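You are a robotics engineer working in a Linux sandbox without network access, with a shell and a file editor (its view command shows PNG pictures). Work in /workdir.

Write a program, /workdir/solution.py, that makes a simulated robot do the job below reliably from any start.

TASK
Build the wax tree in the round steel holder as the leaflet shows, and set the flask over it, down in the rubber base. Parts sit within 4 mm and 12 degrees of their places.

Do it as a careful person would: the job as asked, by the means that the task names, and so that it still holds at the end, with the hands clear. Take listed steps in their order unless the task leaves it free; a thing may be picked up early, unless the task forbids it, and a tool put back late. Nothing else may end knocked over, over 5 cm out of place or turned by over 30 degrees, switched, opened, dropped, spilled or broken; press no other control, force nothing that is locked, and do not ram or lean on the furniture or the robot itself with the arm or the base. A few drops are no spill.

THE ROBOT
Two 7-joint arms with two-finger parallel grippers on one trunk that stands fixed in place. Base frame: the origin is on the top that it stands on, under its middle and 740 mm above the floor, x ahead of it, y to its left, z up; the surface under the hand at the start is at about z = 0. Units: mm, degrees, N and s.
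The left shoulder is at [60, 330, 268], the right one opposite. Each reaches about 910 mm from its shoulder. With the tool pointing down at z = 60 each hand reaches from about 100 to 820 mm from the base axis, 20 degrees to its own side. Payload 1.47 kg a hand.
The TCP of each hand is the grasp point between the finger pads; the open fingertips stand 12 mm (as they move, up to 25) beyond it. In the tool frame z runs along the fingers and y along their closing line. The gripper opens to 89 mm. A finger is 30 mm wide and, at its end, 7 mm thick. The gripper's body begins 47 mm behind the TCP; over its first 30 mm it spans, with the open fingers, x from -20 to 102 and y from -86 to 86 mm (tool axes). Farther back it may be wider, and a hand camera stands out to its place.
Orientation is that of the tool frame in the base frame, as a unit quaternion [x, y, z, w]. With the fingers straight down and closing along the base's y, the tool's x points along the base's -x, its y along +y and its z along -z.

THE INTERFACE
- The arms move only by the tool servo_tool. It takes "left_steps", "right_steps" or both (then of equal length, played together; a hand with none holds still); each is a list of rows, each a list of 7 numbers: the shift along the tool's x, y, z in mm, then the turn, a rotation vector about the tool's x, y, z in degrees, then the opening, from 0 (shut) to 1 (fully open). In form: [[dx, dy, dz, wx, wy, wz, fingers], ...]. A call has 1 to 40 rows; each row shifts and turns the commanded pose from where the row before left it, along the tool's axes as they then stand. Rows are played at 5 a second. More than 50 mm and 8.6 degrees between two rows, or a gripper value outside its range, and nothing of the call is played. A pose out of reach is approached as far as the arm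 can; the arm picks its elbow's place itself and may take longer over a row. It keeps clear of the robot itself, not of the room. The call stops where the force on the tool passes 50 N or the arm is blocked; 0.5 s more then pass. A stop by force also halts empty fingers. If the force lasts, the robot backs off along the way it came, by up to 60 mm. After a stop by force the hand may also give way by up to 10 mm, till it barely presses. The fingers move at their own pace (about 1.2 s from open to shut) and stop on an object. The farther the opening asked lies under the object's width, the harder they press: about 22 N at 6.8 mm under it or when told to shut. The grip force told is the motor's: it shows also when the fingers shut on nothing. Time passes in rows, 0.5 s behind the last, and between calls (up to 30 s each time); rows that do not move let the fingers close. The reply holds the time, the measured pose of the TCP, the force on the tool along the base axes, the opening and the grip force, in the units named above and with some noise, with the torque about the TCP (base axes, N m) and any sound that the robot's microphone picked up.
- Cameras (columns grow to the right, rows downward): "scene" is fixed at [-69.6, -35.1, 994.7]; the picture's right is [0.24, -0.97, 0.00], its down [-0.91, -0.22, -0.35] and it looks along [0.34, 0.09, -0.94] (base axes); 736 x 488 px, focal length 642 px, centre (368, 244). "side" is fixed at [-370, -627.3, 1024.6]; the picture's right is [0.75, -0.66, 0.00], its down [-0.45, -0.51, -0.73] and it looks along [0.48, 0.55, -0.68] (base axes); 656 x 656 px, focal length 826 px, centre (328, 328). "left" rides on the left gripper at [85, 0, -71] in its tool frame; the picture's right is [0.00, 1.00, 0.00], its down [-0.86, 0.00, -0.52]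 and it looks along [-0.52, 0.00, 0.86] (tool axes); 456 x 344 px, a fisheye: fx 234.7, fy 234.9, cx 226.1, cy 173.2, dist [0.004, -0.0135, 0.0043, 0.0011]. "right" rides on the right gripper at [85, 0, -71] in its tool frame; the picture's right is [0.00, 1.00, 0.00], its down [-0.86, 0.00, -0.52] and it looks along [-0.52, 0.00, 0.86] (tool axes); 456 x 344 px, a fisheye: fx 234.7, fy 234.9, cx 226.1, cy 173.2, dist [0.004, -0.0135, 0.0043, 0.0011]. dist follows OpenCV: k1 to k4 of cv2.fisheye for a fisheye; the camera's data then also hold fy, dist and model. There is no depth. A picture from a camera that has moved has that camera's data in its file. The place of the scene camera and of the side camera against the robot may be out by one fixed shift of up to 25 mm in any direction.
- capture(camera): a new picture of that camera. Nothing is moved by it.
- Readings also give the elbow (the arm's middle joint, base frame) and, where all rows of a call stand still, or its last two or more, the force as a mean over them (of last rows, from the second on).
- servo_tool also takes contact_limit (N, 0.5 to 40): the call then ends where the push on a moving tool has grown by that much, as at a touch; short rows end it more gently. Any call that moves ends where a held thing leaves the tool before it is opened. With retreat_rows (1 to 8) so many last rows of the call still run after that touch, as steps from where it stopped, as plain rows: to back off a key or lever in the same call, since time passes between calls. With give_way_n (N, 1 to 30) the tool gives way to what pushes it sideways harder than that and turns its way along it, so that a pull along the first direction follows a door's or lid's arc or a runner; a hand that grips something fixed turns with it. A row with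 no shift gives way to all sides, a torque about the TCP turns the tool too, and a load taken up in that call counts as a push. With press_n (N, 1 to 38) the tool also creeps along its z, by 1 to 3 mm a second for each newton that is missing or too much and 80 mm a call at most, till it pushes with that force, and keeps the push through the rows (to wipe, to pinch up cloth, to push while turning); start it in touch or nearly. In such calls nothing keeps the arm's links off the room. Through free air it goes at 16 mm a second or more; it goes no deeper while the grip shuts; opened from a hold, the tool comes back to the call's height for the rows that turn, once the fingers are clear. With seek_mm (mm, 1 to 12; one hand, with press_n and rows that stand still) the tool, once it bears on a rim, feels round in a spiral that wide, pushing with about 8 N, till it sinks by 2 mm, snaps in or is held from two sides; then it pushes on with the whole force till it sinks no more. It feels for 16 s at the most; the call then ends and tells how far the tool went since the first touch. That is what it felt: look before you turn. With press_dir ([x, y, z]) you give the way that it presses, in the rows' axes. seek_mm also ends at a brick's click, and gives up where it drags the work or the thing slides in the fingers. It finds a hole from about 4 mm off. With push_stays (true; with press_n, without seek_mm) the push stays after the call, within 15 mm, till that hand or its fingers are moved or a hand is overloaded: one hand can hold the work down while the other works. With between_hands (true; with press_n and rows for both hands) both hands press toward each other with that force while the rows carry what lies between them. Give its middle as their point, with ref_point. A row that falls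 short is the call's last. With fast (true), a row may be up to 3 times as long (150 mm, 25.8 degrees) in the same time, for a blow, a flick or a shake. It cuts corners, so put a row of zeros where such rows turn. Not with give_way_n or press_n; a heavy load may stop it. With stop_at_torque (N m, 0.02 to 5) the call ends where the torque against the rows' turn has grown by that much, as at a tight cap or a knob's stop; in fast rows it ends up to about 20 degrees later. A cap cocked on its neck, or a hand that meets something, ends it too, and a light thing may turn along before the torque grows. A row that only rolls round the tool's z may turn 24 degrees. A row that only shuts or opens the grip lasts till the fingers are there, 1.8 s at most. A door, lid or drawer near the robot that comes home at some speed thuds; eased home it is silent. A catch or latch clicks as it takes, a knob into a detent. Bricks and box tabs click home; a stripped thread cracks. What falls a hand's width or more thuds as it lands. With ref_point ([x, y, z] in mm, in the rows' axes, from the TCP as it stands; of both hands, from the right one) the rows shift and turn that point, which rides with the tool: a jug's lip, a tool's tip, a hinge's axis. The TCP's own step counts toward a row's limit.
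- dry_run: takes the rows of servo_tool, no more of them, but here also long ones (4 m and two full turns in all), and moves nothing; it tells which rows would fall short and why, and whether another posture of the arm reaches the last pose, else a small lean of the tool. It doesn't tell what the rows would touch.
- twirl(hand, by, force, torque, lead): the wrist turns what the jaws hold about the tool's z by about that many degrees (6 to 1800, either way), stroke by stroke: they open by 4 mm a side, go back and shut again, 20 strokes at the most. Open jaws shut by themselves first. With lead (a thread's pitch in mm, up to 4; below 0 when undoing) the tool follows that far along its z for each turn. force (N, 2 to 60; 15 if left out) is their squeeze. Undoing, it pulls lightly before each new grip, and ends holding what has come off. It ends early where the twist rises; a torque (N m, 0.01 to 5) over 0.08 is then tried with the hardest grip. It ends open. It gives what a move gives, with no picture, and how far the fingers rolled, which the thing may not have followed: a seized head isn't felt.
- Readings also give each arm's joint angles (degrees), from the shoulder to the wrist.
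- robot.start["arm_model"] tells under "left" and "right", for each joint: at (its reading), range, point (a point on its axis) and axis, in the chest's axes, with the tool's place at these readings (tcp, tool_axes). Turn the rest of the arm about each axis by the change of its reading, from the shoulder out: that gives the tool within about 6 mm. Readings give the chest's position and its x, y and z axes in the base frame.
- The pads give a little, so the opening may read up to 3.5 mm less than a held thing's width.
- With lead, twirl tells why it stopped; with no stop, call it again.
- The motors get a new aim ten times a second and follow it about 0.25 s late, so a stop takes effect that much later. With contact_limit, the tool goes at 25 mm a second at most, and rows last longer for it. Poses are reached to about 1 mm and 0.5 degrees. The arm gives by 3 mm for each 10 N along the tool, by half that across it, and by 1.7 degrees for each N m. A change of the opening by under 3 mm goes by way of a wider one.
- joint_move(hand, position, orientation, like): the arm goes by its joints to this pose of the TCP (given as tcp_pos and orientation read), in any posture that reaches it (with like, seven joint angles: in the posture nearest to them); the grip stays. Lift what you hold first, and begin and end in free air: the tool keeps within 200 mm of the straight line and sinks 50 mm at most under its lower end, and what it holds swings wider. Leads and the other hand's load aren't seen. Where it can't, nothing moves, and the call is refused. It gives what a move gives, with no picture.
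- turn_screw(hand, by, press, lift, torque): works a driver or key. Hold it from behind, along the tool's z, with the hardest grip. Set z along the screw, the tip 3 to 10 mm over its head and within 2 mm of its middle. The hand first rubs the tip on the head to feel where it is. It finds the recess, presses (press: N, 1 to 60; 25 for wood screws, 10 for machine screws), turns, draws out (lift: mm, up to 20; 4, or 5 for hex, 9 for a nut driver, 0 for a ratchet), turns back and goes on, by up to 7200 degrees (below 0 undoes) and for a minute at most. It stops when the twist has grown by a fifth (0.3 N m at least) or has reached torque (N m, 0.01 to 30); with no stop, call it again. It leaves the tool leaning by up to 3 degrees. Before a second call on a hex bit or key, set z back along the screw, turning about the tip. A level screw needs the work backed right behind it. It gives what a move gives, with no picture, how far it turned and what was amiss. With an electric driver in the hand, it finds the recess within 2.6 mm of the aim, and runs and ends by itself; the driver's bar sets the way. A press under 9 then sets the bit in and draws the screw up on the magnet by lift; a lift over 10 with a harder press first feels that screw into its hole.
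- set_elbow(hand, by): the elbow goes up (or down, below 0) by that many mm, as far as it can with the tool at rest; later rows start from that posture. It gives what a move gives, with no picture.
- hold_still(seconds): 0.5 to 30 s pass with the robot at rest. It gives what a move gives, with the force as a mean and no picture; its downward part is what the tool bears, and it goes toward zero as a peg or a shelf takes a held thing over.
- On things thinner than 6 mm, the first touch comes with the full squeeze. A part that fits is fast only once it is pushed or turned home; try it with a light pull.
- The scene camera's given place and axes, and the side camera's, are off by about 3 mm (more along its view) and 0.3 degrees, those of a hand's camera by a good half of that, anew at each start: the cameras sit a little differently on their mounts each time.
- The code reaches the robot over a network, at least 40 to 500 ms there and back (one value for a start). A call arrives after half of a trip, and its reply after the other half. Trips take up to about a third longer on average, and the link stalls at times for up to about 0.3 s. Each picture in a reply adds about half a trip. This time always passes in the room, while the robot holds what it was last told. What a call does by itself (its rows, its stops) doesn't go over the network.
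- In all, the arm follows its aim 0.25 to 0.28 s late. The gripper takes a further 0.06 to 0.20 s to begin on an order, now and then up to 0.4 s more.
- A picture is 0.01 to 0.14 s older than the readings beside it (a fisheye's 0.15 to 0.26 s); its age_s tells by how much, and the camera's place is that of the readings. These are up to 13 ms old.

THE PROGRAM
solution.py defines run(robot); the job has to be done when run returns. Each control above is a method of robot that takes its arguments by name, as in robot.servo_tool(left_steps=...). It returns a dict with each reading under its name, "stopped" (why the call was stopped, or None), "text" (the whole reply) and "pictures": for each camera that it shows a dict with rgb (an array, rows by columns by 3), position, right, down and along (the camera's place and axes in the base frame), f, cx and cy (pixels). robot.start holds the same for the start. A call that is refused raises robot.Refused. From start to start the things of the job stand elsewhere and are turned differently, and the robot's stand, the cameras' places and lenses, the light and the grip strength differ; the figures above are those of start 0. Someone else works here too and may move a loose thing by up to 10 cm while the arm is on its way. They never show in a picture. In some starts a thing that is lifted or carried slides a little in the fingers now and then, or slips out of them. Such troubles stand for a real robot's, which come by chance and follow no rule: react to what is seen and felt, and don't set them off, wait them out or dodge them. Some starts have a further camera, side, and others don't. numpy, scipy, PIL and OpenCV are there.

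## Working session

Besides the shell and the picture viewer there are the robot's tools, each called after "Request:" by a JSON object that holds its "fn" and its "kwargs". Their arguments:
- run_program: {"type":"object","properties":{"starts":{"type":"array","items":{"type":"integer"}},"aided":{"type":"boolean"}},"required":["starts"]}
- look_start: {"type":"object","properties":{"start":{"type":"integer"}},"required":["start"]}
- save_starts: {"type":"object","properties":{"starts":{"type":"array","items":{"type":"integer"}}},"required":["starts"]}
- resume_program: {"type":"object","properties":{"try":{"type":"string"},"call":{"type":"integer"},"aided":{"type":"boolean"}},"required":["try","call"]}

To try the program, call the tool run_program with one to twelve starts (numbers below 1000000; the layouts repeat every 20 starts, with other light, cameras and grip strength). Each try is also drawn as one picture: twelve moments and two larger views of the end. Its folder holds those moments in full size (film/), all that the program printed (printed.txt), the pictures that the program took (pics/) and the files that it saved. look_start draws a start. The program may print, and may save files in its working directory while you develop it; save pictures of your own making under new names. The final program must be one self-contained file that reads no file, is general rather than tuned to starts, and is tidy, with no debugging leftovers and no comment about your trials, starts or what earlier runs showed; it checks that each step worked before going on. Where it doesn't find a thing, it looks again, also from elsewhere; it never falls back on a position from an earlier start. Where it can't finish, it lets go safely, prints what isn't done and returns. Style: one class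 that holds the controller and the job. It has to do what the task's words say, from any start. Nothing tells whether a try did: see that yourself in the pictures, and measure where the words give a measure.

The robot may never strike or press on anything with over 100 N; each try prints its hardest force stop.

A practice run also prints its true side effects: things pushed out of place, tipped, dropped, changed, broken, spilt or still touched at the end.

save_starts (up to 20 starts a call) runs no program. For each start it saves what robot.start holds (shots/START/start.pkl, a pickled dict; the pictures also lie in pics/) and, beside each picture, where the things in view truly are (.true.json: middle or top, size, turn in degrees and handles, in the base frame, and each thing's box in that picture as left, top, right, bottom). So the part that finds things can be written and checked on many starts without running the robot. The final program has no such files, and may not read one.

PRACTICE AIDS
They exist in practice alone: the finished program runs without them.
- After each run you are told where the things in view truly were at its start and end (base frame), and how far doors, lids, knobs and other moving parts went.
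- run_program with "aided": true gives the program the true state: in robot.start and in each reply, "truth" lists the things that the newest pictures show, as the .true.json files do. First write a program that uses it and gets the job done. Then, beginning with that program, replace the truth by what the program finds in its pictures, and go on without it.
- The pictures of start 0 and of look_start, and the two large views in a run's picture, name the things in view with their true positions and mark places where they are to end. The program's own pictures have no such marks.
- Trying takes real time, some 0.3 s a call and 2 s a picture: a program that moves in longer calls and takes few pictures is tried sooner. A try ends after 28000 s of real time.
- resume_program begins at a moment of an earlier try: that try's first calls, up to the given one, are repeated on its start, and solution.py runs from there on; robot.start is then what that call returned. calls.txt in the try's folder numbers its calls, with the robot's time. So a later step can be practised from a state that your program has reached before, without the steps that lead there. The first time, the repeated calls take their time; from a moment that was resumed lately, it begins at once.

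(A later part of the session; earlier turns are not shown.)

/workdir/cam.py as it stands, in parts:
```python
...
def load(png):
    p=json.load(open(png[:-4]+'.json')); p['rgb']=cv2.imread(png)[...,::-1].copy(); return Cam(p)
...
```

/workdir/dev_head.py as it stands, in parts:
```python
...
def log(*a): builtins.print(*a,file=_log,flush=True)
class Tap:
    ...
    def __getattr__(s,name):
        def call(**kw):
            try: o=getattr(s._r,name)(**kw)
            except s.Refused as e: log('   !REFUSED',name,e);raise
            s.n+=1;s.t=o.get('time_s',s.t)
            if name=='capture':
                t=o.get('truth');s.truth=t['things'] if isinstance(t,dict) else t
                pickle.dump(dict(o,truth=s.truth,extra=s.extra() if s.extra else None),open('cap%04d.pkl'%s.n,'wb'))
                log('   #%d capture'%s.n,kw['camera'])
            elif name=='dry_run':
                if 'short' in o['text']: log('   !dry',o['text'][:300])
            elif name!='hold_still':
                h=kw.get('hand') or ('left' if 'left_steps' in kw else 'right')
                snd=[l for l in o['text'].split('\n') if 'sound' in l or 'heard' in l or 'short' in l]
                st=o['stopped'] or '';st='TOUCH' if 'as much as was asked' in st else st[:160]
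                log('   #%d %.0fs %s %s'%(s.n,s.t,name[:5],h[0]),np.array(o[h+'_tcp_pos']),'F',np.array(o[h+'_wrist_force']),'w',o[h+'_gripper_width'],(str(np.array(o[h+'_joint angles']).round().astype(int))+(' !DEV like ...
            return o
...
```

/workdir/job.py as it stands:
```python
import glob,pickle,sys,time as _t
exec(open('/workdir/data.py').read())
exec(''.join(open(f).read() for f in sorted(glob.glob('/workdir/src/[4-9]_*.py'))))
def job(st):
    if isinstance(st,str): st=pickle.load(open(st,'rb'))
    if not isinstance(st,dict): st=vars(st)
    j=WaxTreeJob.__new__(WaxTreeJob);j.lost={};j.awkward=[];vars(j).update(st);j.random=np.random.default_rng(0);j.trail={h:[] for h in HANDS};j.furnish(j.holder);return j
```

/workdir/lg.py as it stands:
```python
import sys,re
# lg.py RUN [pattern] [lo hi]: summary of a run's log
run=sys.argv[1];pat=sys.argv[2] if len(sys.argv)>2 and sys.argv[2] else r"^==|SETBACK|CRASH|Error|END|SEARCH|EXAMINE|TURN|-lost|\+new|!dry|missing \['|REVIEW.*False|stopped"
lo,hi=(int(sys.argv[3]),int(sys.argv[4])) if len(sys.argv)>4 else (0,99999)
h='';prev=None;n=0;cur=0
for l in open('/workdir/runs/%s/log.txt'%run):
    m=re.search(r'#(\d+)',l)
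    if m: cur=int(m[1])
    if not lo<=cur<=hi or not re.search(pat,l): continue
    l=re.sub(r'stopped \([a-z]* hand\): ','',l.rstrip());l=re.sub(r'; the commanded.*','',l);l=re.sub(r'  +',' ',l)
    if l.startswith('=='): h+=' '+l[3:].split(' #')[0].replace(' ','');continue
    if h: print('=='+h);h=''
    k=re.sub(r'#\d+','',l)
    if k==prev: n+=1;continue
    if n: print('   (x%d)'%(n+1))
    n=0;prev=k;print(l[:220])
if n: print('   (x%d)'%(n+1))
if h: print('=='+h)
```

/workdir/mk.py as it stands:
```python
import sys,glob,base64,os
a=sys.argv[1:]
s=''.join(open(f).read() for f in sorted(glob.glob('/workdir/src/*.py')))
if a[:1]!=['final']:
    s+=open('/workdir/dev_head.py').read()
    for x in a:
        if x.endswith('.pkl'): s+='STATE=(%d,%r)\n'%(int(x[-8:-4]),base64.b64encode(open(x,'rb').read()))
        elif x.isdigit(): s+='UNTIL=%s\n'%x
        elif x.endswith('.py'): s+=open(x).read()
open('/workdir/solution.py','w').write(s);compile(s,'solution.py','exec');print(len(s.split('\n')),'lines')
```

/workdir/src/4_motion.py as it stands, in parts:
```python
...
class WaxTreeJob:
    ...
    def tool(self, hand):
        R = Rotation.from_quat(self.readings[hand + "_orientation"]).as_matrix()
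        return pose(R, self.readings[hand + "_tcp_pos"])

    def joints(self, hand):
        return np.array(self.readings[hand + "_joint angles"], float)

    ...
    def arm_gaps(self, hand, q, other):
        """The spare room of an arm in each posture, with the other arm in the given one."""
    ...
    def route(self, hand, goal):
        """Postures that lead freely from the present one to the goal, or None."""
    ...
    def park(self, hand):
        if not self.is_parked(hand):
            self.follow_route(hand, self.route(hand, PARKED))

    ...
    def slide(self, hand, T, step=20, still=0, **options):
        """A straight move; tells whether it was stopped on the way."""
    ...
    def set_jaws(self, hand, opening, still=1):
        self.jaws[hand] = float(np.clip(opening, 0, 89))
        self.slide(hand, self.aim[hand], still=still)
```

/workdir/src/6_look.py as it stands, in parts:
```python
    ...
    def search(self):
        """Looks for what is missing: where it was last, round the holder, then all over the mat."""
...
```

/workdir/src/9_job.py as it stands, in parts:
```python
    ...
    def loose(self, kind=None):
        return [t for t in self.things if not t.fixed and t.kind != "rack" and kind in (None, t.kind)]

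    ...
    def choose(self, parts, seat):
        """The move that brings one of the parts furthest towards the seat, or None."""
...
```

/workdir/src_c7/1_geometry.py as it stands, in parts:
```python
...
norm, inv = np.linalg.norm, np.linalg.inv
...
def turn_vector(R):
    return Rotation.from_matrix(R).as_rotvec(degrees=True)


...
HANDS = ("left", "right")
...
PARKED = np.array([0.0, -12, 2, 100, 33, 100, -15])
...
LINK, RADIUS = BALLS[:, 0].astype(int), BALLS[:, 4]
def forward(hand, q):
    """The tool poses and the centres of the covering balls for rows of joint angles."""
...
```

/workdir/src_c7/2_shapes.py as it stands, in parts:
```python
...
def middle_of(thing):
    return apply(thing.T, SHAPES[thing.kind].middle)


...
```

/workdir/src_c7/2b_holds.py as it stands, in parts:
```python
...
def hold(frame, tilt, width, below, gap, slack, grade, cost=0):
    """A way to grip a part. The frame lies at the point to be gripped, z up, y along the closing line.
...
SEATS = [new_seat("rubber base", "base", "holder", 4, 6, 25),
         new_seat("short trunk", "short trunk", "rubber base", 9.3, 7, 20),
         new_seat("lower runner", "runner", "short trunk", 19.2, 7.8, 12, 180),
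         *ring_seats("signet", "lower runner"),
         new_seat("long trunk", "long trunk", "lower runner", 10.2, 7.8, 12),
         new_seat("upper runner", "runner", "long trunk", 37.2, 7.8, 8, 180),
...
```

```bash
cd /workdir && cat > t44.py <<'EOF'
exec(open('/workdir/job.py').read())
def why(j,h,q):
    C=forward(h,q)[1][0]
    i,k=np.nonzero((LINK - LINK[:, None] > 2) & (LINK[:, None] < 4))
    g=norm(C[i]-C[k],axis=1)-RADIUS[i]-RADIUS[k]-6*(LINK[i]>0)*(LINK[k]==6)
    o=np.argsort(g)[:3]
    return [(int(i[a]),int(k[a]),round(g[a])) for a in o]
for run,n in (('023_start3',557),('023_start13',428),('023_start17',385),('023_start17',389),('023_start19',332)):
    j=job('runs/%s/state%04d.pkl'%(run,n))
    seat=[s for s in SEATS if s.name not in j.tree][0]
    t=_t.time();m=j.choose(j.loose(seat.kind),seat)
    h,w=m.hand,m.way
    print(run,h,round(m.cost),m.hold.cost,middle_of(m.thing).round(),'%.1fs'%(_t.time()-t))
    for q in (w.above,w.at): print('   ',q.round(),forward(h,q)[0][0][:3,3].round(),j.arm_gaps(h,q,PARKED).round(),why(j,h,q))
EOF
OMP_NUM_THREADS=1 python t44.py; python lg.py 023_start3 "joint|REFUS" 560 575 | cut -c1-130
```

```text
023_start3 left 240 30 [137. 250.   4.] 2.7s
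    [ 76. -29.  11. 173. -14.  72. -21.] [135. 245.  85.] [6.] [(0, 28, 6), (1, 28, 7), (2, 27, 11)]
    [ 73. -13.  11. 173. -20.  56. -14.] [135. 245.  30.] [9.] [(0, 28, 9), (0, 27, 11), (1, 27, 13)]
023_start13 right 252 30 [ 225. -121.    4.] 6.6s
    [  72.  -38.  -20.  178.  128.   -0. -147.] [ 223. -126.   85.] [13.] [(4, 18, 13), (4, 19, 18), (4, 22, 32)]
    [  45.  -16.    2.  177.  140.   24. -160.] [ 223. -126.   30.] [25.] [(2, 23, 25), (4, 18, 29), (5, 18, 30)]
023_start17 left 204 30 [169. 296.   4.] 8.5s
    [ 37. -22.   7. 167. -11.  73. -14.] [171. 291.  85.] [5.] [(0, 28, 5), (1, 28, 5), (2, 27, 24)]
    [ 34.  -8.   9. 169. -14.  58.  -9.] [171. 291.  30.] [7.] [(0, 28, 7), (0, 27, 24), (1, 27, 26)]
023_start17 right 244 40 [169. 296.   4.] 9.9s
    [ 19.  54.  59. 121.   3.  -3. -68.] [173. 288.  84.] [7.] [(7, 16, 149), (9, 16, 168), (7, 17, 174)]
    [ 22.  61.  55. 118.   0.  -7. -70.] [173. 288.  29.] [10.] [(7, 16, 158), (9, 16, 172), (7, 17, 186)]
023_start19 left 322 40 [75. 76.  4.] 1.2s
    [-128.   61. -106.  172. -132.  -15. -154.] [70. 84. 84.] [23.] [(4, 22, 23), (3, 22, 34), (3, 23, 47)]
    [-138.   47.  -89.  172. -121.    3. -156.] [70. 84. 29.] [25.] [(3, 22, 25), (2, 22, 34), (4, 22, 40)]
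 #561 835s joint l [424.5 176.5 439.9] F [0.7 0.5 0.6] w 50.0 [ 2 -12 0 100 33 100 -15]
 !REFUSED joint_move it found no way there; nothing moved
 #562 839s joint l [205.7 87.6 231.5] F [-0.1 0.3 0.2] w 50.0 [ 26 -24 21 136 17 85 65]
 !REFUSED joint_move it found no way there; nothing moved
 #563 841s joint l [133.9 151.7 143.9] F [ 0. -0.1 -0.4] w 50.0 [ 39 -30 31 155 9 78 105]
 !REFUSED joint_move it found no way there; nothing moved
 #564 842s joint l [124.7 197.4 110.2] F [ 0.2 -0.1 0.6] w 50.0 [ 45 -33 36 164 6 74 125]
 !REFUSED joint_move it found no way there; nothing moved
 #565 843s joint l [127.3 221.6 95.8] F [ 0.5 0.5 -0.2] w 50.0 [ 50 -34 36 168 2 72 136]
 !REFUSED joint_move it found no way there; nothing moved
   (x2)
 #568 854s joint l [425.2 176.7 440.3] F [ 0. 0.1 -0.2] w 50.0 [ 2 -12 0 100 33 100 -15]
 !REFUSED joint_move it found no way there; nothing moved
 #569 856s joint l [229.2 121.6 226.1] F [-0.3 -0.3 -0.4] w 50.0 [ 41 -20 3 136 8 87 -17]
 !REFUSED joint_move it found no way there; nothing moved
 #570 858s joint l [157.7 173.3 145.2] F [ 0.2 -0.2 0.1] w 50.0 [ 61 -24 4 154 -5 80 -18]
 !REFUSED joint_move it found no way there; nothing moved
 #571 859s joint l [140.5 208.1 112.7] F [0.1 0.5 0.3] w 50.0 [ 71 -26 4 163 -11 76 -18]
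 !REFUSED joint_move it found no way there; nothing moved
   (x2)
 #574 869s joint l [424. 176. 438.8] F [ 0.3 -0.1 0.4] w 50.0 [ 1 -12 1 100 33 100 -15]
 !REFUSED joint_move it found no way there; nothing moved
 #575 872s joint l [206.3 88. 231.7] F [0. 0. 0.3] w 50.0 [ 26 -24 21 136 17 86 65]
 !REFUSED joint_move it found no way there; nothing moved
```

```bash
cd /workdir && python - <<'EOF'
s=open('dev_head.py').read()
s=s.replace("log('   !REFUSED',name,e);raise","log('   !REFUSED',name,str(e)[:18],kw.get('hand',''),np.round(kw.get('position',0)),np.round(kw.get('like',0),1));raise")
open('dev_head.py','w').write(s)
EOF
cat > ex32.py <<'EOF'
def _work(j):
    r=j.robot._r
    def jm(h,q,like=True):
        T=forward(h,q)[0][0]
        try:
            j.readings=r.joint_move(hand=h,position=T[:3,3].tolist(),orientation=Rotation.from_matrix(T[:3,:3]).as_quat().tolist(),**({'like':list(map(float,q))} if like else {}));j.aim[h]=T
            return 'ok %s %s'%(j.joints(h).round(),j.readings['stopped'] or '')
        except r.Refused as e: return 'REFUSED'
    def dry(h,T):
        S=j.aim[h]
        return r.dry_run(**{h+'_steps':[[*(S[:3,:3].T@(T[:3,3]-S[:3,3])).tolist(),*turn_vector(S[:3,:3].T@T[:3,:3]).tolist(),j.jaws[h]/89]]})['text'][-230:]
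    for h in HANDS: j.park(h)
    for h in HANDS:
      for q0,q in (([28,-20,6,150,0,80,-14],[37,-22,7,167,-11,73,-14]),([38,-8,2,151,8,82,-11],[76,-29,11,173,-14,72,-21]),([66,-30,-14,169,97,13,-134],[72,-38,-20,178,128,0,-147])):
        q=np.array(q,float);q0=np.array(q0,float);T=forward(h,q)[0][0]
        for op in (50,29):
          j.set_jaws(h,op)
          log(h,op,T[:3,3].round(),'dry from park:',dry(h,T))
          log('  pre',jm(h,q0));log('  dry:',dry(h,T))
          a=jm(h,q);log('  jm',a)
          if a=='REFUSED':
            j.slide(h,T,step=10,contact_limit=4);log('  servo',j.tool(h)[:3,3].round(),j.joints(h).round(),j.readings['text'][:200].split('\n')[0])
            j.slide(h,forward(h,q0)[0][0],step=10)
            log('  jm free',jm(h,q,False))
          log('  back',jm(h,q0),jm(h,PARKED))
WaxTreeJob.work=_work
EOF
python mk.py ex32.py
```

```text
2020 lines
```

Request:
{"fn": "run_program", "kwargs": {"starts": [17], "aided": true}}

```text
start 17: the program ran to its end; ended at 174 s after 110 calls; force stops 0; side effects: none; picture: runs/024_start17/film.png
truly, at the start (base frame, mm): rubber sprue base middle [495.0, -221.0, 10.0], turned 83.0 degrees; short wax trunk middle [172.0, 170.0, 14.0], turned 97.0 degrees; wax runner middle [288.0, -231.0, 9.0], turned -70.0 degrees; green signet pattern middle [481.0, 155.0, 4.0], turned -55.0 degrees; green signet pattern middle [189.0, 104.0, 4.0], turned -16.0 degrees; green signet pattern middle [166.0, 304.0, 4.0], turned 26.0 degrees; green signet pattern middle [312.0, -17.0, 13.0], turned -5.0 degrees; green signet pattern middle [200.0, -176.0, 4.0], turned -136.0 degrees; long wax trunk middle [249.0, 6.0, 23.0], turned -71.0 degrees; wax runner middle [180.0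, -34.0, 9.0], turned 157.0 degrees; blue band pattern middle [312.0, 231.0, 25.0], turned 2.0 degrees; blue band pattern middle [313.0, 191.0, 25.0], turned 2.0 degrees; blue band pattern middle [315.0, 151.0, 25.0], turned 2.0 degrees; blue band pattern middle [316.0, 111.0, 25.0], turned 2.0 degrees; blue band pattern middle [318.0, 71.0, 25.0], turned 2.0 degrees; purple heart pattern middle [290.0, 329.0, 18.0], turned -155.0 degrees
truly, at the end (base frame, mm): rubber sprue base middle [495.0, -221.0, 10.0], turned 83.0 degrees; short wax trunk middle [172.0, 170.0, 14.0], turned 97.0 degrees; wax runner middle [288.0, -231.0, 9.0], turned -70.0 degrees; green signet pattern middle [481.0, 155.0, 4.0], turned -55.0 degrees; green signet pattern middle [189.0, 104.0, 4.0], turned -16.0 degrees; green signet pattern middle [166.0, 304.0, 4.0], turned 26.0 degrees; green signet pattern middle [312.0, -17.0, 13.0], turned -5.0 degrees; green signet pattern middle [200.0, -176.0, 4.0], turned -136.0 degrees; long wax trunk middle [249.0, 6.0, 23.0], turned -71.0 degrees; wax runner middle [180.0, -34.0, 9.0], turned 157.0 degrees; blue band pattern middle [312.0, 231.0, 25.0], turned 2.0 degrees; blue band pattern middle [313.0, 191.0, 25.0], turned 2.0 degrees; blue band pattern middle [315.0, 151.0, 25.0], turned 2.0 degrees; blue band pattern middle [316.0, 111.0, 25.0], turned 2.0 degrees; blue band pattern middle [318.0, 71.0, 25.0], turned 2.0 degrees; purple heart pattern middle [290.0, 329.0, 18.0], turned -155.0 degrees
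```

```bash
cd /workdir && grep -v "^   #" runs/024_start17/log.txt | grep -v "back ok" | sed 's/hand would fall short//; s/the arm would meet the//; s/degrees//g; s/reaches the last pose from here//' | cut -c1-200
```

```text
left 50 [173. 290.  86.] dry from park: d fall short: row 1 (row 1:  robot's body; short by 6.0 mm and 1.0 ; no clear posture ; it does with the tool turned by [-12.0, -24.0, -14.0]  about the base ax
  pre ok [ 27. -20.   7. 150.   0.  80. -14.] 
  dry: d fall short: row 1 (row 1:  robot's body; short by 5.0 mm and 1.0 ; no clear posture ; it does with the tool turned by [-12.0, -24.0, -14.0]  about the base axes)
  jm REFUSED
  servo [176. 287.  89.] [ 31. -23.  13. 166.  -9.  73. -16.] time_s: 15.8
  jm free REFUSED
left 29 [173. 290.  86.] dry from park: every row is in reach
  pre ok [ 27. -20.   6. 150.   0.  80. -14.] 
  dry: every row is in reach
  jm ok [ 36. -22.   8. 167. -11.  73. -14.] 
left 50 [135. 248.  82.] dry from park: left : row 1 (row 1:  robot's body; short by 15.0 mm and 4.0 ; no clear posture )
  pre ok [ 36.  -8.   4. 151.   8.  82. -11.] 
  dry: left : row 1 (row 1:  robot's body; short by 9.0 mm and 11.0 ; no clear posture )
  jm REFUSED
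  servo [140. 241.  86.] [ 57. -26.  23. 169.  -7.  72. -25.] time_s: 35.2
  jm free REFUSED
left 29 [135. 248.  82.] dry from park: every row is in reach
  pre ok [ 37.  -8.   3. 151.   8.  82. -11.] 
  dry: every row is in reach
  jm ok [ 75. -30.  12. 173. -14.  72. -21.] 
left 50 [222. 128.  83.] dry from park: left : row 1 (row 1:  robot's body; short by 77.0 mm and 12.0 ; another posture of the arm reaches the last pose)
  pre ok [ 45. -24.  -9. 146.  75.  42. -94.] stopped (left hand): the arm was blocked; the commanded pose is now the measured one
  dry: every row is in reach
  jm REFUSED
  servo [352. -16. 289.] [ 38. -24.  -3. 147.  77.  44. -94.] time_s: 56.1
  jm free ok [  32.  -28.    6.  158.   79.   38. -106.] stopped (left hand): the arm was blocked (forearm on something outside); the commanded pose is now the measured one
left 29 [222. 128.  83.] dry from park: left : row 1 (row 1:  robot's body; short by 77.0 mm and 12.0 ; another posture of the arm reaches the last pose)
  pre ok [ 45. -24.  -9. 146.  75.  42. -94.] stopped (left hand): the arm was blocked; the commanded pose is now the measured one
  dry: every row is in reach
  jm REFUSED
  servo [355. -16. 293.] [ 45. -24.  -9. 146.  75.  42. -93.] time_s: 70.0
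  jm free ok [ 38. -23.  -3. 147.  74.  43. -93.] stopped (left hand): the arm was blocked (forearm on something outside); the commanded pose is now the measured one
right 50 [ 173. -290.   86.] dry from park: uld fall short: row 1 (row 1:  robot's body; short by 6.0 mm and 1.0 ; no clear posture ; it does with the tool turned by [10.0, 21.0, -19.0]  about the bas
  pre ok [ 28. -20.   7. 150.   0.  80. -14.] 
  dry: uld fall short: row 1 (row 1:  robot's body; short by 5.0 mm and 1.0 ; no clear posture ; it does with the tool turned by [10.0, 21.0, -19.0]  about the base axes)
  jm REFUSED
  servo [ 176. -287.   89.] [ 32. -22.  12. 166.  -9.  73. -16.] time_s: 86.9
  jm free REFUSED
right 29 [ 173. -290.   86.] dry from park: every row is in reach
  pre ok [ 27. -20.   7. 150.   0.  80. -14.] 
  dry: every row is in reach
  jm ok [ 36. -22.   8. 167. -11.  73. -15.] 
right 50 [ 135. -248.   82.] dry from park: right : row 1 (row 1:  robot's body; short by 15.0 mm and 4.0 ; no clear posture )
  pre ok [ 37.  -8.   3. 151.   8.  82. -11.] 
  dry: right : row 1 (row 1:  robot's body; short by 9.0 mm and 11.0 ; no clear posture )
  jm REFUSED
  servo [ 140. -240.   87.] [ 57. -26.  22. 169.  -8.  72. -25.] time_s: 106.4
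  jm free REFUSED
right 29 [ 135. -248.   82.] dry from park: every row is in reach
  pre ok [ 35.  -8.   5. 151.   8.  82. -11.] 
  dry: every row is in reach
  jm ok [ 75. -29.  12. 173. -14.  72. -22.] 
right 50 [ 222. -128.   83.] dry from park: right : row 1 (row 1:  robot's body; short by 77.0 mm and 12.0 ; another posture of the arm reaches the last pose)
  pre ok [  67.  -30.  -15.  169.   97.   12. -135.] 
  dry: every row is in reach
  jm REFUSED
  servo [ 223. -128.   83.] [  73.  -38.  -22.  178.  129.   -1. -149.] time_s: 129.8
  jm free ok [  78.  -38.  -78.  173. -148.   -2.   75.] 
right 29 [ 222. -128.   83.] dry from park: right : row 1 (row 1:  robot's body; short by 77.0 mm and 12.0 ; another posture of the arm reaches the last pose)
  pre ok [  67.  -30.  -15.  169.   96.   13. -133.] 
  dry: every row is in reach
  jm REFUSED
  servo [ 223. -128.   83.] [  72.  -38.  -22.  177.  131.   -0. -152.] time_s: 157.0
  jm free ok [  78.  -38.  -78.  173. -148.   -2.   76.] 
END 160s #30 cpu 3
```

```bash
cd /workdir && grep -h "blocked" runs/0[12]*/log.txt | grep -v "^  pre\|jm" | cut -c1-220 | head -20; cat > t45.py <<'EOF'
exec(open('/workdir/job.py').read())
import re
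for q in ([25,-38,16,153,-7,38,76],[30,-36,16,156,-14,35,84],[50,-29,10,155,-36,53,127],[45,-24,-9,146,75,42,-94],[32,-28,6,158,79,38,-106],[38,-23,-3,147,74,43,-93]):
    C=forward('left',np.array(q,float))[1][0];k=np.argsort(-(C[:,1]+RADIUS))[:3]
    print(q,[(int(a),C[a].round().tolist(),round(C[a,1]+RADIUS[a])) for a in k])
# largest reach to the left in free postures, by holder y
for f in sorted(glob.glob('runs/023*/log.txt')+glob.glob('runs/019*/log.txt')):
    t=open(f).read();m=re.search(r'CALIB.*\[ *(-?[\d.]+) +(-?[\d.]+) +(-?[\d.]+) *\]\n',t)
    Q=np.array([[float(x) for x in a.split()] for a in re.findall(r'joint l .*? w [\d.]+ \[(.*?)\]',t)])
    C=forward('left',Q)[1];Y_=(C[:,:,1]+RADIUS);k=np.unravel_index(Y_.argmax(),Y_.shape)
    Qa=np.array([[float(x) for x in a.split()] for a in re.findall(r'joint . .*? w [\d.]+ \[(.*?)\]',t)])
    print(f[5:-8],m[1],m[2],'max y - holder',round(Y_.max()-float(m[2])),k[1],C[k].round(),'q4max',Qa[:,3].max())
EOF
OMP_NUM_THREADS=1 python t45.py; python lg.py 023_start3 "joint" 360 380 | cut -c1-150
```

```text
   #460 729s joint l [403.7 105.7 338.6] F [ 0.6 -0.9 -0.5] w 23.3 [ 26 -31  -1 136  20  54  20] stopped (left hand): the arm was blocked (forearm on something outside); the commanded pose is now the measured one 
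   #177 368s joint r [-135.4  -83.   726.6] F [ 0.5 -0.5  0.3] w 50.7 [ 21 -33  86  37 -37 123  16] !DEV like [  5 -56  85  68   4  98 -33] stopped (right hand): the arm was blocked (arm near the robot's body); the comma
   #808 1175s joint l [ -0.6 198.2 146.3] F [ 0.1 -0.9 -0.1] w 88.6 [129 -65 -15 173 -12  81  16] !DEV like [129 -79 -25 175 -19  88  55] stopped (left hand): the arm was blocked (upper arm on something outside); the com
   #813 1186s joint l [  5.4 187.7 159.7] F [-0.2 -0.2 -0.3] w 88.6 [126 -64 -17 170 -12  82  17] !DEV like [  0 -12   2 100  33 100 -15] stopped (left hand): the arm was blocked; the commanded pose is now the measured o
   #309 570s joint l [148.3 143.8 102.4] F [-0.3 -0.4 -0.5] w 23.0 [102 -28   4 172 -42  66 -32] stopped (left hand): the arm was blocked; the commanded pose is now the measured one 
   #330 606s joint l [146.8 155.8  96.4] F [ 0.5 -0.2  0.1] w 23.0 [102 -25   3 170 -39  68 -32] stopped (left hand): the arm was blocked; the commanded pose is now the measured one 
   #332 610s joint l [129.7 141.2  98.3] F [-0.7 -0.1  0.4] w 23.0 [108 -28   4 172 -42  66 -34] stopped (left hand): the arm was blocked; the commanded pose is now the measured one 
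   #334 613s joint l [127.6 139.6  98.2] F [ 0.  -0.3 -0.4] w 23.0 [109 -27   4 172 -42  66 -35] stopped (left hand): the arm was blocked (upper arm on something outside); the commanded pose is now the measured one 
   #336 626s joint l [133.9 135.9 112.9] F [0.1 0.3 0.1] w 23.0 [105 -28   2 169 -38  69 -34] stopped (left hand): the arm was blocked (upper arm on something outside); the commanded pose is now the measured one 
   #375 557s joint l [372.4 101.6 267.4] F [-0.4 -0.8  1. ] w 22.8 [ 25 -38  16 153  -7  38  76] !DEV like [  0 -12   2 100  33 100 -15] stopped (left hand): the arm was blocked (forearm on something outside); the comman
   #424 619s joint l [357.   91.5 241.3] F [-0.8 -0.6 -0.5] w 22.8 [ 30 -36  16 156 -14  35  84] !DEV like [  0 -12   2 100  33 100 -15] stopped (left hand): the arm was blocked (forearm on something outside); the comman
   #473 689s joint l [312.7 105.8 192.8] F [-0.3  0.1  0.2] w 22.8 [ 50 -29  10 155 -36  53 127] !DEV like [  0 -12   2 100  33 100 -15] stopped (left hand): the arm was blocked (forearm on something outside); the comman
   #246 410s joint l [147.9 218.  115.7] F [-0.5 -0.5 -0.1] w 49.8 [ 62 -31  32 167 -12  76 -27] !DEV like [ 82 -27  46 165  -6  72 -25] stopped (left hand): the arm was blocked (upper arm on something outside); the comm
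   #12 56s servo l [351.7 -16.4 289.2] F [ 0.4 -0.5  0.6] w 49.8 L4 stopped in row 2 (left hand): the arm was blocked (forearm on something outside); the commanded pose is now the measured one 
   #13 59s servo l [314.4  14.9 218.8] F [-0.7  0.1 -0.4] w 49.8 L stopped in row 11 (left hand): the arm was blocked (forearm on something outside); the commanded pose is now the measured one 
  back ok [  40.  -28.    2.  161.   83.   32. -112.] stopped (left hand): the arm was blocked; the commanded pose is now the measured one ok [  1. -12.   1. 100.  33. 100. -15.] 
   #15 70s servo l [355.  -16.5 292.8] F [ 0.1 -0.2  0.5] w 29.0 L4 stopped in row 2 (left hand): the arm was blocked (forearm on something outside); the commanded pose is now the measured one 
   #16 71s servo l [351.5 -15.  285.9] F [-0.4 -0.8  0.1] w 29.0 L stopped in row 3 (left hand): the arm was blocked (forearm on something outside); the commanded pose is now the measured one 
  back ok [  41.  -25.   -2.  154.   82.   36. -106.] stopped (left hand): the arm was blocked (forearm on something outside); the commanded pose is now the measured one ok [  2. -12.   1. 100.  33. 100. -15.] 
[25, -38, 16, 153, -7, 38, 76] [(12, [-19.0, 446.0, 545.0], 492), (13, [0.0, 416.0, 613.0], 462), (10, [-59.0, 378.0, 473.0], 426)]
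[30, -36, 16, 156, -14, 35, 84] [(12, [-0.0, 448.0, 549.0], 494), (13, [21.0, 413.0, 614.0], 459), (10, [-48.0, 384.0, 477.0], 432)]
[50, -29, 10, 155, -36, 53, 127] [(12, [67.0, 445.0, 557.0], 491), (13, [87.0, 403.0, 619.0], 449), (10, [-4.0, 399.0, 490.0], 447)]
[45, -24, -9, 146, 75, 42, -94] [(12, [69.0, 459.0, 551.0], 505), (13, [104.0, 437.0, 616.0], 483), (11, [15.0, 387.0, 557.0], 435)]
[32, -28, 6, 158, 79, 38, -106] [(12, [34.0, 445.0, 556.0], 491), (13, [72.0, 413.0, 614.0], 459), (10, [-18.0, 375.0, 492.0], 423)]
[38, -23, -3, 147, 74, 43, -93] [(12, [61.0, 446.0, 556.0], 492), (13, [97.0, 423.0, 620.0], 469), (10, [6.0, 374.0, 499.0], 422)]
019_start0 337.1 -70. max y - holder 547 12 [137. 431. 552.] q4max 176.0
019_start10 337. 30.1 max y - holder 545 19 [ 58. 539. 250.] q4max 179.0
019_start11 287. -20.2 max y - holder 536 12 [-46. 470. 525.] q4max 173.0
019_start12 336. 33.3 max y - holder 530 12 [ 17. 518. 512.] q4max 170.0
019_start2 337.1 -69.9 max y - holder 549 12 [ 42. 433. 561.] q4max 174.0
019_start3 337.1 -70. max y - holder 548 12 [ 90. 432. 560.] q4max 170.0
019_start4 237.1 -69.9 max y - holder 550 12 [ -3. 434. 554.] q4max 177.0
019_start5 240.1 -69.5 max y - holder 548 12 [102. 432. 559.] q4max 177.0
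019_start6 287. -20. max y - holder 535 12 [ 38. 469. 545.] q4max 178.0
019_start7 337. -20. max y - holder 536 12 [-71. 470. 512.] q4max 178.0
019_start8 336.9 30. max y - holder 552 13 [-51. 536. 573.] q4max 175.0
019_start9 337. -19.9 max y - holder 531 19 [405. 475. 424.] q4max 173.0
023_start11 287.1 -20.1 max y - holder 544 11 [ 58. 475. 528.] q4max 173.0
023_start12 336.9 30.2 max y - holder 534 12 [ 17. 518. 512.] q4max 176.0
023_start13 287.1 -20. max y - holder 548 12 [ 26. 482. 537.] q4max 175.0
023_start15 287. -20. max y - holder 546 12 [-18. 480. 529.] q4max 172.0
023_start16 287. -69.9 max y - holder 549 12 [ 90. 433. 560.] q4max 178.0
023_start17 337.1 -70. max y - holder 550 12 [ 89. 434. 560.] q4max 170.0
023_start18 337.1 -69.9 max y - holder 544 13 [ 77. 428. 633.] q4max 176.0
023_start19 237.1 30.1 max y - holder 555 22 [115. 539. 265.] q4max 176.0
023_start3 337.1 -70. max y - holder 564 12 [ -0. 448. 549.] q4max 170.0
023_start4 237. -70. max y - holder 553 12 [ 24. 437. 558.] q4max 177.0
023_start5 237.1 -69.9 max y - holder 549 11 [-21. 431. 536.] q4max 178.0
 #375 557s joint l [372.4 101.6 267.4] F [-0.4 -0.8 1. ] w 22.8 [ 25 -38 16 153 -7 38 76] !DEV like [ 0 -12 2 100 33 100 -15] the arm was blocked (for
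 #377 561s joint l [454.9 -64.8 455.6] F [-0.1 -0.2 0.2] w 22.8 [33 -4 7 95 15 62 55]
```

View /workdir/runs/024_start17/film.png

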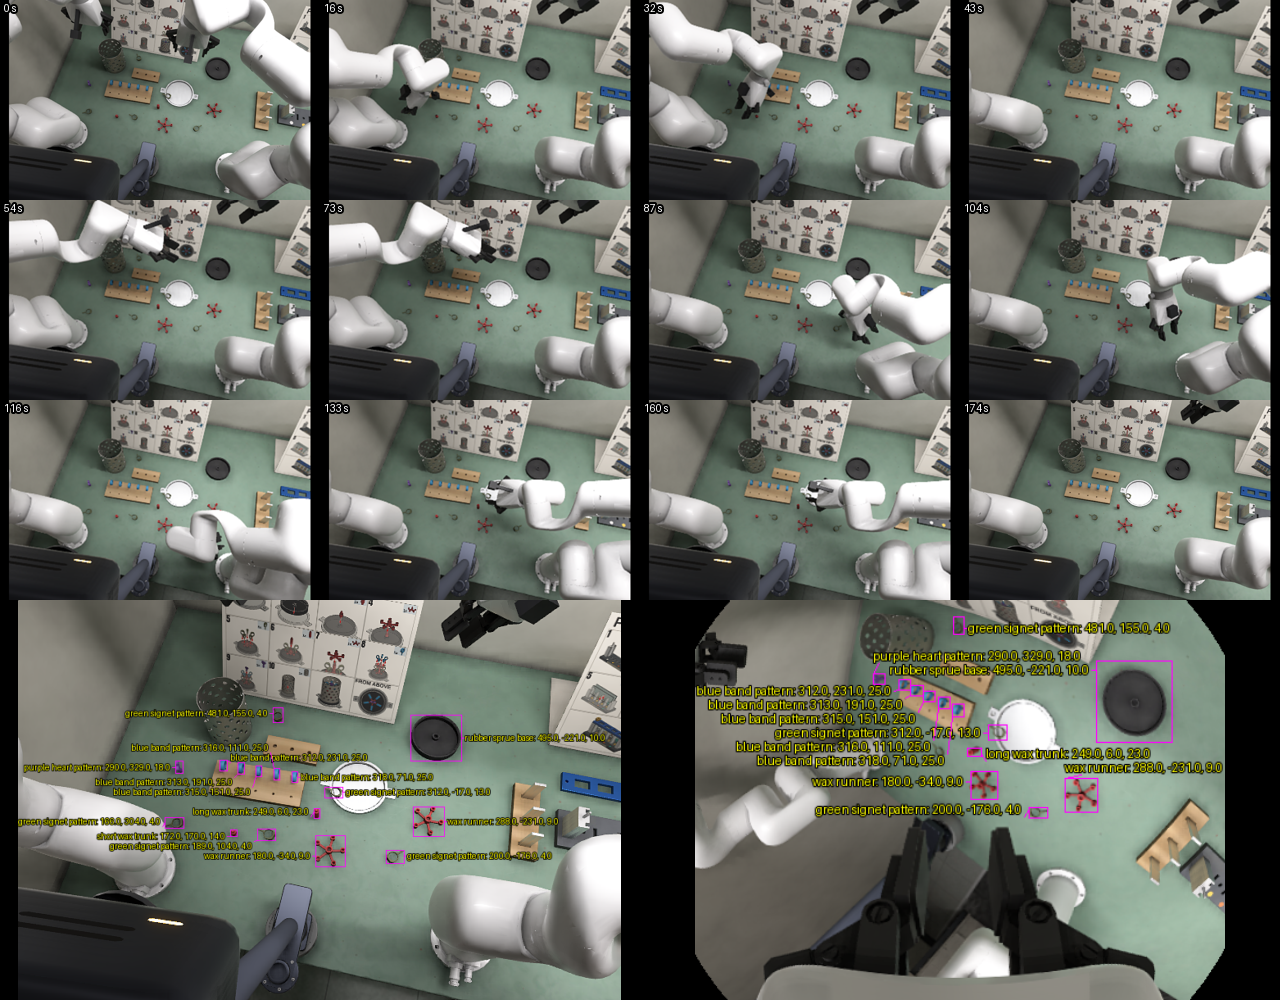

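```bash
cd /workdir && cat > t46.py <<'EOF'
exec(open('/workdir/job.py').read())
import re
for run,n,end in (('023_start3',374,[25,-38,16,153,-7,38,76]),('023_start3',423,[30,-36,16,156,-14,35,84]),('023_start3',472,[50,-29,10,155,-36,53,127])):
    j=job('runs/%s/state%04d.pkl'%(run,n));q=j.joints('left');print(q.round(),j.tool('left')[:3,3].round())
    Q=np.linspace(q,PARKED,11);print((forward('left',Q)[1][:,:,1]+RADIUS).max(1).round()-j.holder[1].round())
    r=j.route('left',PARKED);print([a.round() for a in r])
    print(Q[norm(Q-end,axis=1).argmin()].round(),end)
EOF
OMP_NUM_THREADS=1 python t46.py; python lg.py 023_start3 "." 335 374 | grep -v "servo.*L$" | cut -c1-150; python -c "
import pickle;s=pickle.load(open('shots/0/start.pkl','rb'));print([j['range'] for j in s['arm_model']['left']['joints']] if 'joints' in s['arm_model']['left'] else s['arm_model']['left'])"
```

```text
[ 72.  18.  -8. 120. -16.  85. 161.] [267.  66. 106.]
[463. 463. 463. 463. 463. 483. 502. 517. 528. 533. 534.]
[array([  0., -12.,   2., 100.,  33., 100., -15.])]
[ 36.   3.  -3. 110.   8.  92.  73.] [25, -38, 16, 153, -7, 38, 76]
[ 76.  15.  -0. 125. -30.  78. 152.] [255.  30. 102.]
[463. 463. 463. 463. 463. 478. 498. 514. 526. 533. 534.]
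[array([  0., -12.,   2., 100.,  33., 100., -15.])]
[ 46.   4.   1. 115.  -5.  86.  85.] [30, -36, 16, 156, -14, 35, 84]
[ 83.   2. -10. 142. -33.  73. 153.] [252. 111. 106.]
[463. 463. 463. 470. 487. 502. 515. 525. 531. 534. 534.]
[array([  0., -12.,   2., 100.,  33., 100., -15.])]
[ 67.  -1.  -8. 134. -20.  79. 119.] [50, -29, 10, 155, -36, 53, 127]
 #336 capture left
 #337 capture right
 GAUGE #337 4 signet agree 0.73 dfoot [-0.5 0.2 0.9] drot [ 0.3 -0.6 -0.8]
 #338 509s joint l [266.8 67.1 140.6] F [0.2 0.4 0.5] w 22.8 [ 73 14 -8 118 -17 90 160]
 #339 510s joint l [267.3 66.2 96.5] F [-0.3 0.3 -0.8] w 22.8 [ 72 19 -8 120 -16 83 161]
 INSERT #339 rack left yaw 180 lean 46
 #341 capture left
 GAUGE #341 1 signet agree 0.71 dfoot [-0.1 -0. -0.1] drot [-0.2 -0.2 0.2]
 slid 0.05
 RACKSHIFT [0. 0. 0.]
 #343 514s servo l [267.5 66.1 50.1] F [0.2 0.1 0.1] w 22.8 L4
 #346 518s servo l [265.6 66.7 47. ] F [0. 0.3 0.4] w 22.8 L3.0 TOUCH
 #348 520s servo l [267.7 66.3 50.1] F [-0.6 0.6 0.4] w 22.8 L4
 #349 522s servo l [269.1 66.8 47.1] F [-0.8 0.1 0.5] w 22.8 L3.0 TOUCH
 #351 524s servo l [266.4 65. 49.5] F [-0.2 -0.5 -0.2] w 22.8 L4
 #353 527s servo l [264.7 66.6 46.9] F [-0.2 0.4 0.3] w 22.8 L3.0 TOUCH
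 #355 528s servo l [267.1 68.3 50.3] F [-0.3 -0.2 -0.1] w 22.8 L4
 #358 533s servo l [264.9 66.7 47. ] F [-0.6 0.3 0.2] w 22.8 L3.0 TOUCH
 #360 535s servo l [269.3 66.5 49. ] F [ 0.1 0.4 -0.3] w 22.8 L4
 #362 538s servo l [268.8 64.5 46.4] F [0.9 0.2 0.6] w 22.8 L3.0 TOUCH
 #364 540s servo l [266.9 68.6 50.3] F [-0.2 -0.4 0.1] w 22.8 L4
 #367 544s servo l [267.5 67.3 47. ] F [ 0.4 -0.1 -0.4] w 22.8 L3.0 TOUCH
 #369 546s servo l [266. 66.6 49.2] F [-0.1 -1.1 -0.1] w 22.8 L4
 #371 548s servo l [265.9 66. 47. ] F [-0.9 -0.8 0.1] w 22.8 L3.0 TOUCH
SETBACK #373 signet 3 the signet did not go in
{'at': [44.4, -17.19, -7.56, 121.26, -2.3, 75.8, -142.24], 'range': [[-175.0, 175.0], [-116.0, 118.0], [-175.0, 175.0], [-3.0, 181.0], [-175.0, 175.0], [-95.0, 178.0], [-175.0, 175.0]], 'point': [[60.0, 330.0, 0.0], [60.0, 330.0, 0.0], [-1.9, 390.6, 279.9], [38.5, 360.7, 295.3], [318.0, 148.4, 286.4], [318.0, 148.4, 286.4], [378.1, 101.9, 189.4]], 'axis': [[0.0, 0.0, -1.0], [0.6996, 0.7145, 0.0], [0.2112, -0.2068, -0.9553], [0.6037, 0.7963, -0.0389], [-0.7667, 0.5933, 0.2453], [0.612, 0.7909, 0.0], [-0.0001, 0.0001, 1.0]], 'slides': [False, False, False, False, False, False, False], 'tcp': [378.1, 101.8, 39.6], 'tool_axes': [[-1.0, -0.0004, -0.0001], [-0.0004, 1.0, -0.0001], [0.0001, -0.0001, -1.0]]}
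```

```bash
cd /workdir && python lg.py 023_start3 "PICK|got|GAUGE|INSERT|RACKSH|HOLES|SETB|LETGO|TOUCH|slid" 0 500 | awk '/TOUCH/{n++; if(n%7!=1) next} {print}' | cut -c1-170 | sed -n '1,3p;14,90p'; cat t31.py; python t31.py 023_start3 341 390 439 488
```

```text
HOLES [-20. -79.5] [-19.9 -40. ] [-20. 0.] [-19.6 39.5] [-19.4 79.6]
PICK #80 right base[ 398.2 -288.1 10. ] y3 t0 s0.92 tilt 0 cost 32 hold 0 seat
 got w 16.0 (16.0) base[ 397.6 -285.4 10. ] y2 t0 s0.98
 LETGO foot [338.1 -69.9 12.7] off [ 1. 0.1 -0.6]
PICK #133 right runner[ 459.1 -148.9 6.4] y9 t0 s0.97 tilt 0 cost 39 hold 0 seat
 got w 14.9 (14.5) runner[ 458.4 -147.7 6.4] y9 t0 s0.98
 INSERT #146 lower runner right yaw 36 lean 0
 GAUGE #148 1 runner agree 0.62 dfoot [ 0.2 -0.1 0. ] drot [ 0.1 0.4 -0.1]
 slid 0.17
 LETGO foot [340.1 -69.7 32.2] off [ 0. 1.4 -0.3]
PICK #160 left signet[182.2 -57.9 4.2] y9 t85 s0.95 tilt 50 cost 74 hold 40 rack
 got w 22.7 (23.2) signet[179.7 -59.1 4.2] y11 t85 s0.97
 GAUGE #183 4 signet agree 0.69 dfoot [ 0.3 -0.7 0.6] drot [ 0.5 -0.1 -1.2]
 INSERT #184 rack left yaw -90 lean 35
 GAUGE #186 1 signet agree 0.46 dfoot [ 1.2 -0.4 -0.9] drot [1.8 0.5 0.6]
 slid 0.27
 RACKSHIFT [ 1.5 -0.2 0. ]
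 LETGO foot [268.3 92.5 6.8] off [-0.4 -0.7 -2.2]
PICK #197 left signet[269.5 92.5 33.3] y-90 t0 s0.88 tilt 0 cost 45 hold 0 seat
SETBACK #209 signet 1 the signet was not gripped
PICK #210 right signet[268.5 92.2 33.3] y-91 t0 s0.91 tilt 0 cost 26 hold 0 seat
 got w 10.9 (10.5) signet[268. 92.9 33.3] y-91 t0 s0.91
 GAUGE #227 2 signet agree 0.63 dfoot [-0.4 0.1 0.7] drot [-0.2 0.5 0.1]
 INSERT #228 signet 1 right yaw 36 lean 1
 GAUGE #230 1 signet agree 0.52 dfoot [-0. 0. -0.] drot [-0.1 -0.6 0. ]
 slid 0.22
 LETGO foot [362.6 -52.5 35.8] off [0.7 0.1 0.7]
PICK #244 right signet[ 245.6 -238.6 4.2] y140 t85 s0.94 tilt 40 cost 43 hold 30 rack
 got w 22.6 (23.2) signet[ 246.1 -240.3 4.2] y140 t85 s0.93
 GAUGE #265 4 signet agree 0.71 dfoot [0.5 0.1 0.4] drot [1.4 0.6 1.6]
 INSERT #268 rack right yaw 150 lean 46
 GAUGE #270 1 signet agree 0.73 dfoot [-0.2 0. 0.2] drot [-0.2 2.2 -0.1]
 slid 0.04
 RACKSHIFT [-0.2 -3.1 0. ]
 #276 417s servo r [256.6 68.8 47.6] F [0.6 0.7 1.4] w 22.6 L3.0 TOUCH
 LETGO foot [267.8 89.6 7.7] off [ 0.7 -0.8 -1.3]
PICK #283 right signet[267.5 89.8 33.3] y151 t0 s0.82 tilt 0 cost 30 hold 0 seat
 got w 10.9 (10.5) signet[268.4 90.3 33.3] y150 t0 s0.93
 GAUGE #301 2 signet agree 0.64 dfoot [-0.7 0.1 0.5] drot [-0.3 -0.1 0. ]
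 INSERT #302 signet 2 right yaw 180 lean 0
 GAUGE #304 1 signet agree 0.57 dfoot [ 0.1 0.1 -0. ] drot [-0.2 -0.6 -0. ]
 slid 0.25
 LETGO foot [309.5 -69.9 34.2] off [-0.1 -0.1 -1. ]
PICK #315 left signet[197.5 167.1 4.2] y-26 t85 s0.93 tilt 40 cost 39 hold 30 rack
 got w 22.8 (23.2) signet[196.2 166.5 4.2] y-27 t85 s0.96
 GAUGE #337 4 signet agree 0.73 dfoot [-0.5 0.2 0.9] drot [ 0.3 -0.6 -0.8]
 INSERT #339 rack left yaw 180 lean 46
 GAUGE #341 1 signet agree 0.71 dfoot [-0.1 -0. -0.1] drot [-0.2 -0.2 0.2]
 slid 0.05
 RACKSHIFT [0. 0. 0.]
 #367 544s servo l [267.5 67.3 47. ] F [ 0.4 -0.1 -0.4] w 22.8 L3.0 TOUCH
SETBACK #373 signet 3 the signet did not go in
SETBACK #375 signet 3 the left arm was stopped on its way
 GAUGE #384 4 signet agree 0.72 dfoot [-0.2 0.4 0.5] drot [-0.3 0.3 -0.5]
 INSERT #386 rack left yaw 150 lean 45
 GAUGE #388 1 signet agree 0.72 dfoot [-0.7 -0.6 -0.7] drot [-0.1 -2. 1.5]
 slid 0.11
 RACKSHIFT [0. 0. 0.]
 #414 604s servo l [255.6 31.5 47.3] F [ 0.6 -0.4 1.1] w 22.8 L3.0 TOUCH
SETBACK #422 signet 3 the signet did not go in
SETBACK #424 signet 3 the left arm was stopped on its way
 GAUGE #433 4 signet agree 0.73 dfoot [-0.7 -0.5 0.5] drot [ 0.5 -0.4 0.6]
 INSERT #434 rack left yaw 150 lean 46
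 GAUGE #436 1 signet agree 0.74 dfoot [-0.5 0.1 -0.6] drot [-0.6 -1.8 0.4]
 slid 0.06
 RACKSHIFT [0. 0. 0.]
 #463 665s servo l [252.7 111.3 47.5] F [-0.5 -1.2 0.1] w 22.8 L3.0 TOUCH
SETBACK #471 signet 3 the signet did not go in
SETBACK #473 signet 3 the left arm was stopped on its way
 LETGO foot [ 204. -161.9 1.7] off [-1. 0. -3.2]
PICK #484 left signet[ 203.9 -134.7 4.2] y180 t85 s0.95 tilt 40 cost 18 hold 30 rack
 got w 22.8 (23.2) signet[ 203.7 -134.4 4.2] y180 t85 s0.94
exec(open('/workdir/data.py').read())
run=sys.argv[1];ims=[]
for n in map(int,sys.argv[2:]):
    v=cap(run,n);im=np.clip((v.rgb[...,::-1]/255.)**.7*255,0,255).astype(np.uint8);ims.append(label(np.ascontiguousarray(im),str(n)))
sheet(ims,min(3,len(ims)))Traceback (most recent call last):
  File "/workdir/t31.py", line 4, in <module>
    v=cap(run,n);im=np.clip((v.rgb[...,::-1]/255.)**.7*255,0,255).astype(np.uint8);ims.append(label(np.ascontiguousarray(im),str(n)))
  File "<string>", line 48, in cap
FileNotFoundError: [Errno 2] No such file or directory: '/workdir/runs/023_start3/cap0390.pkl'
```

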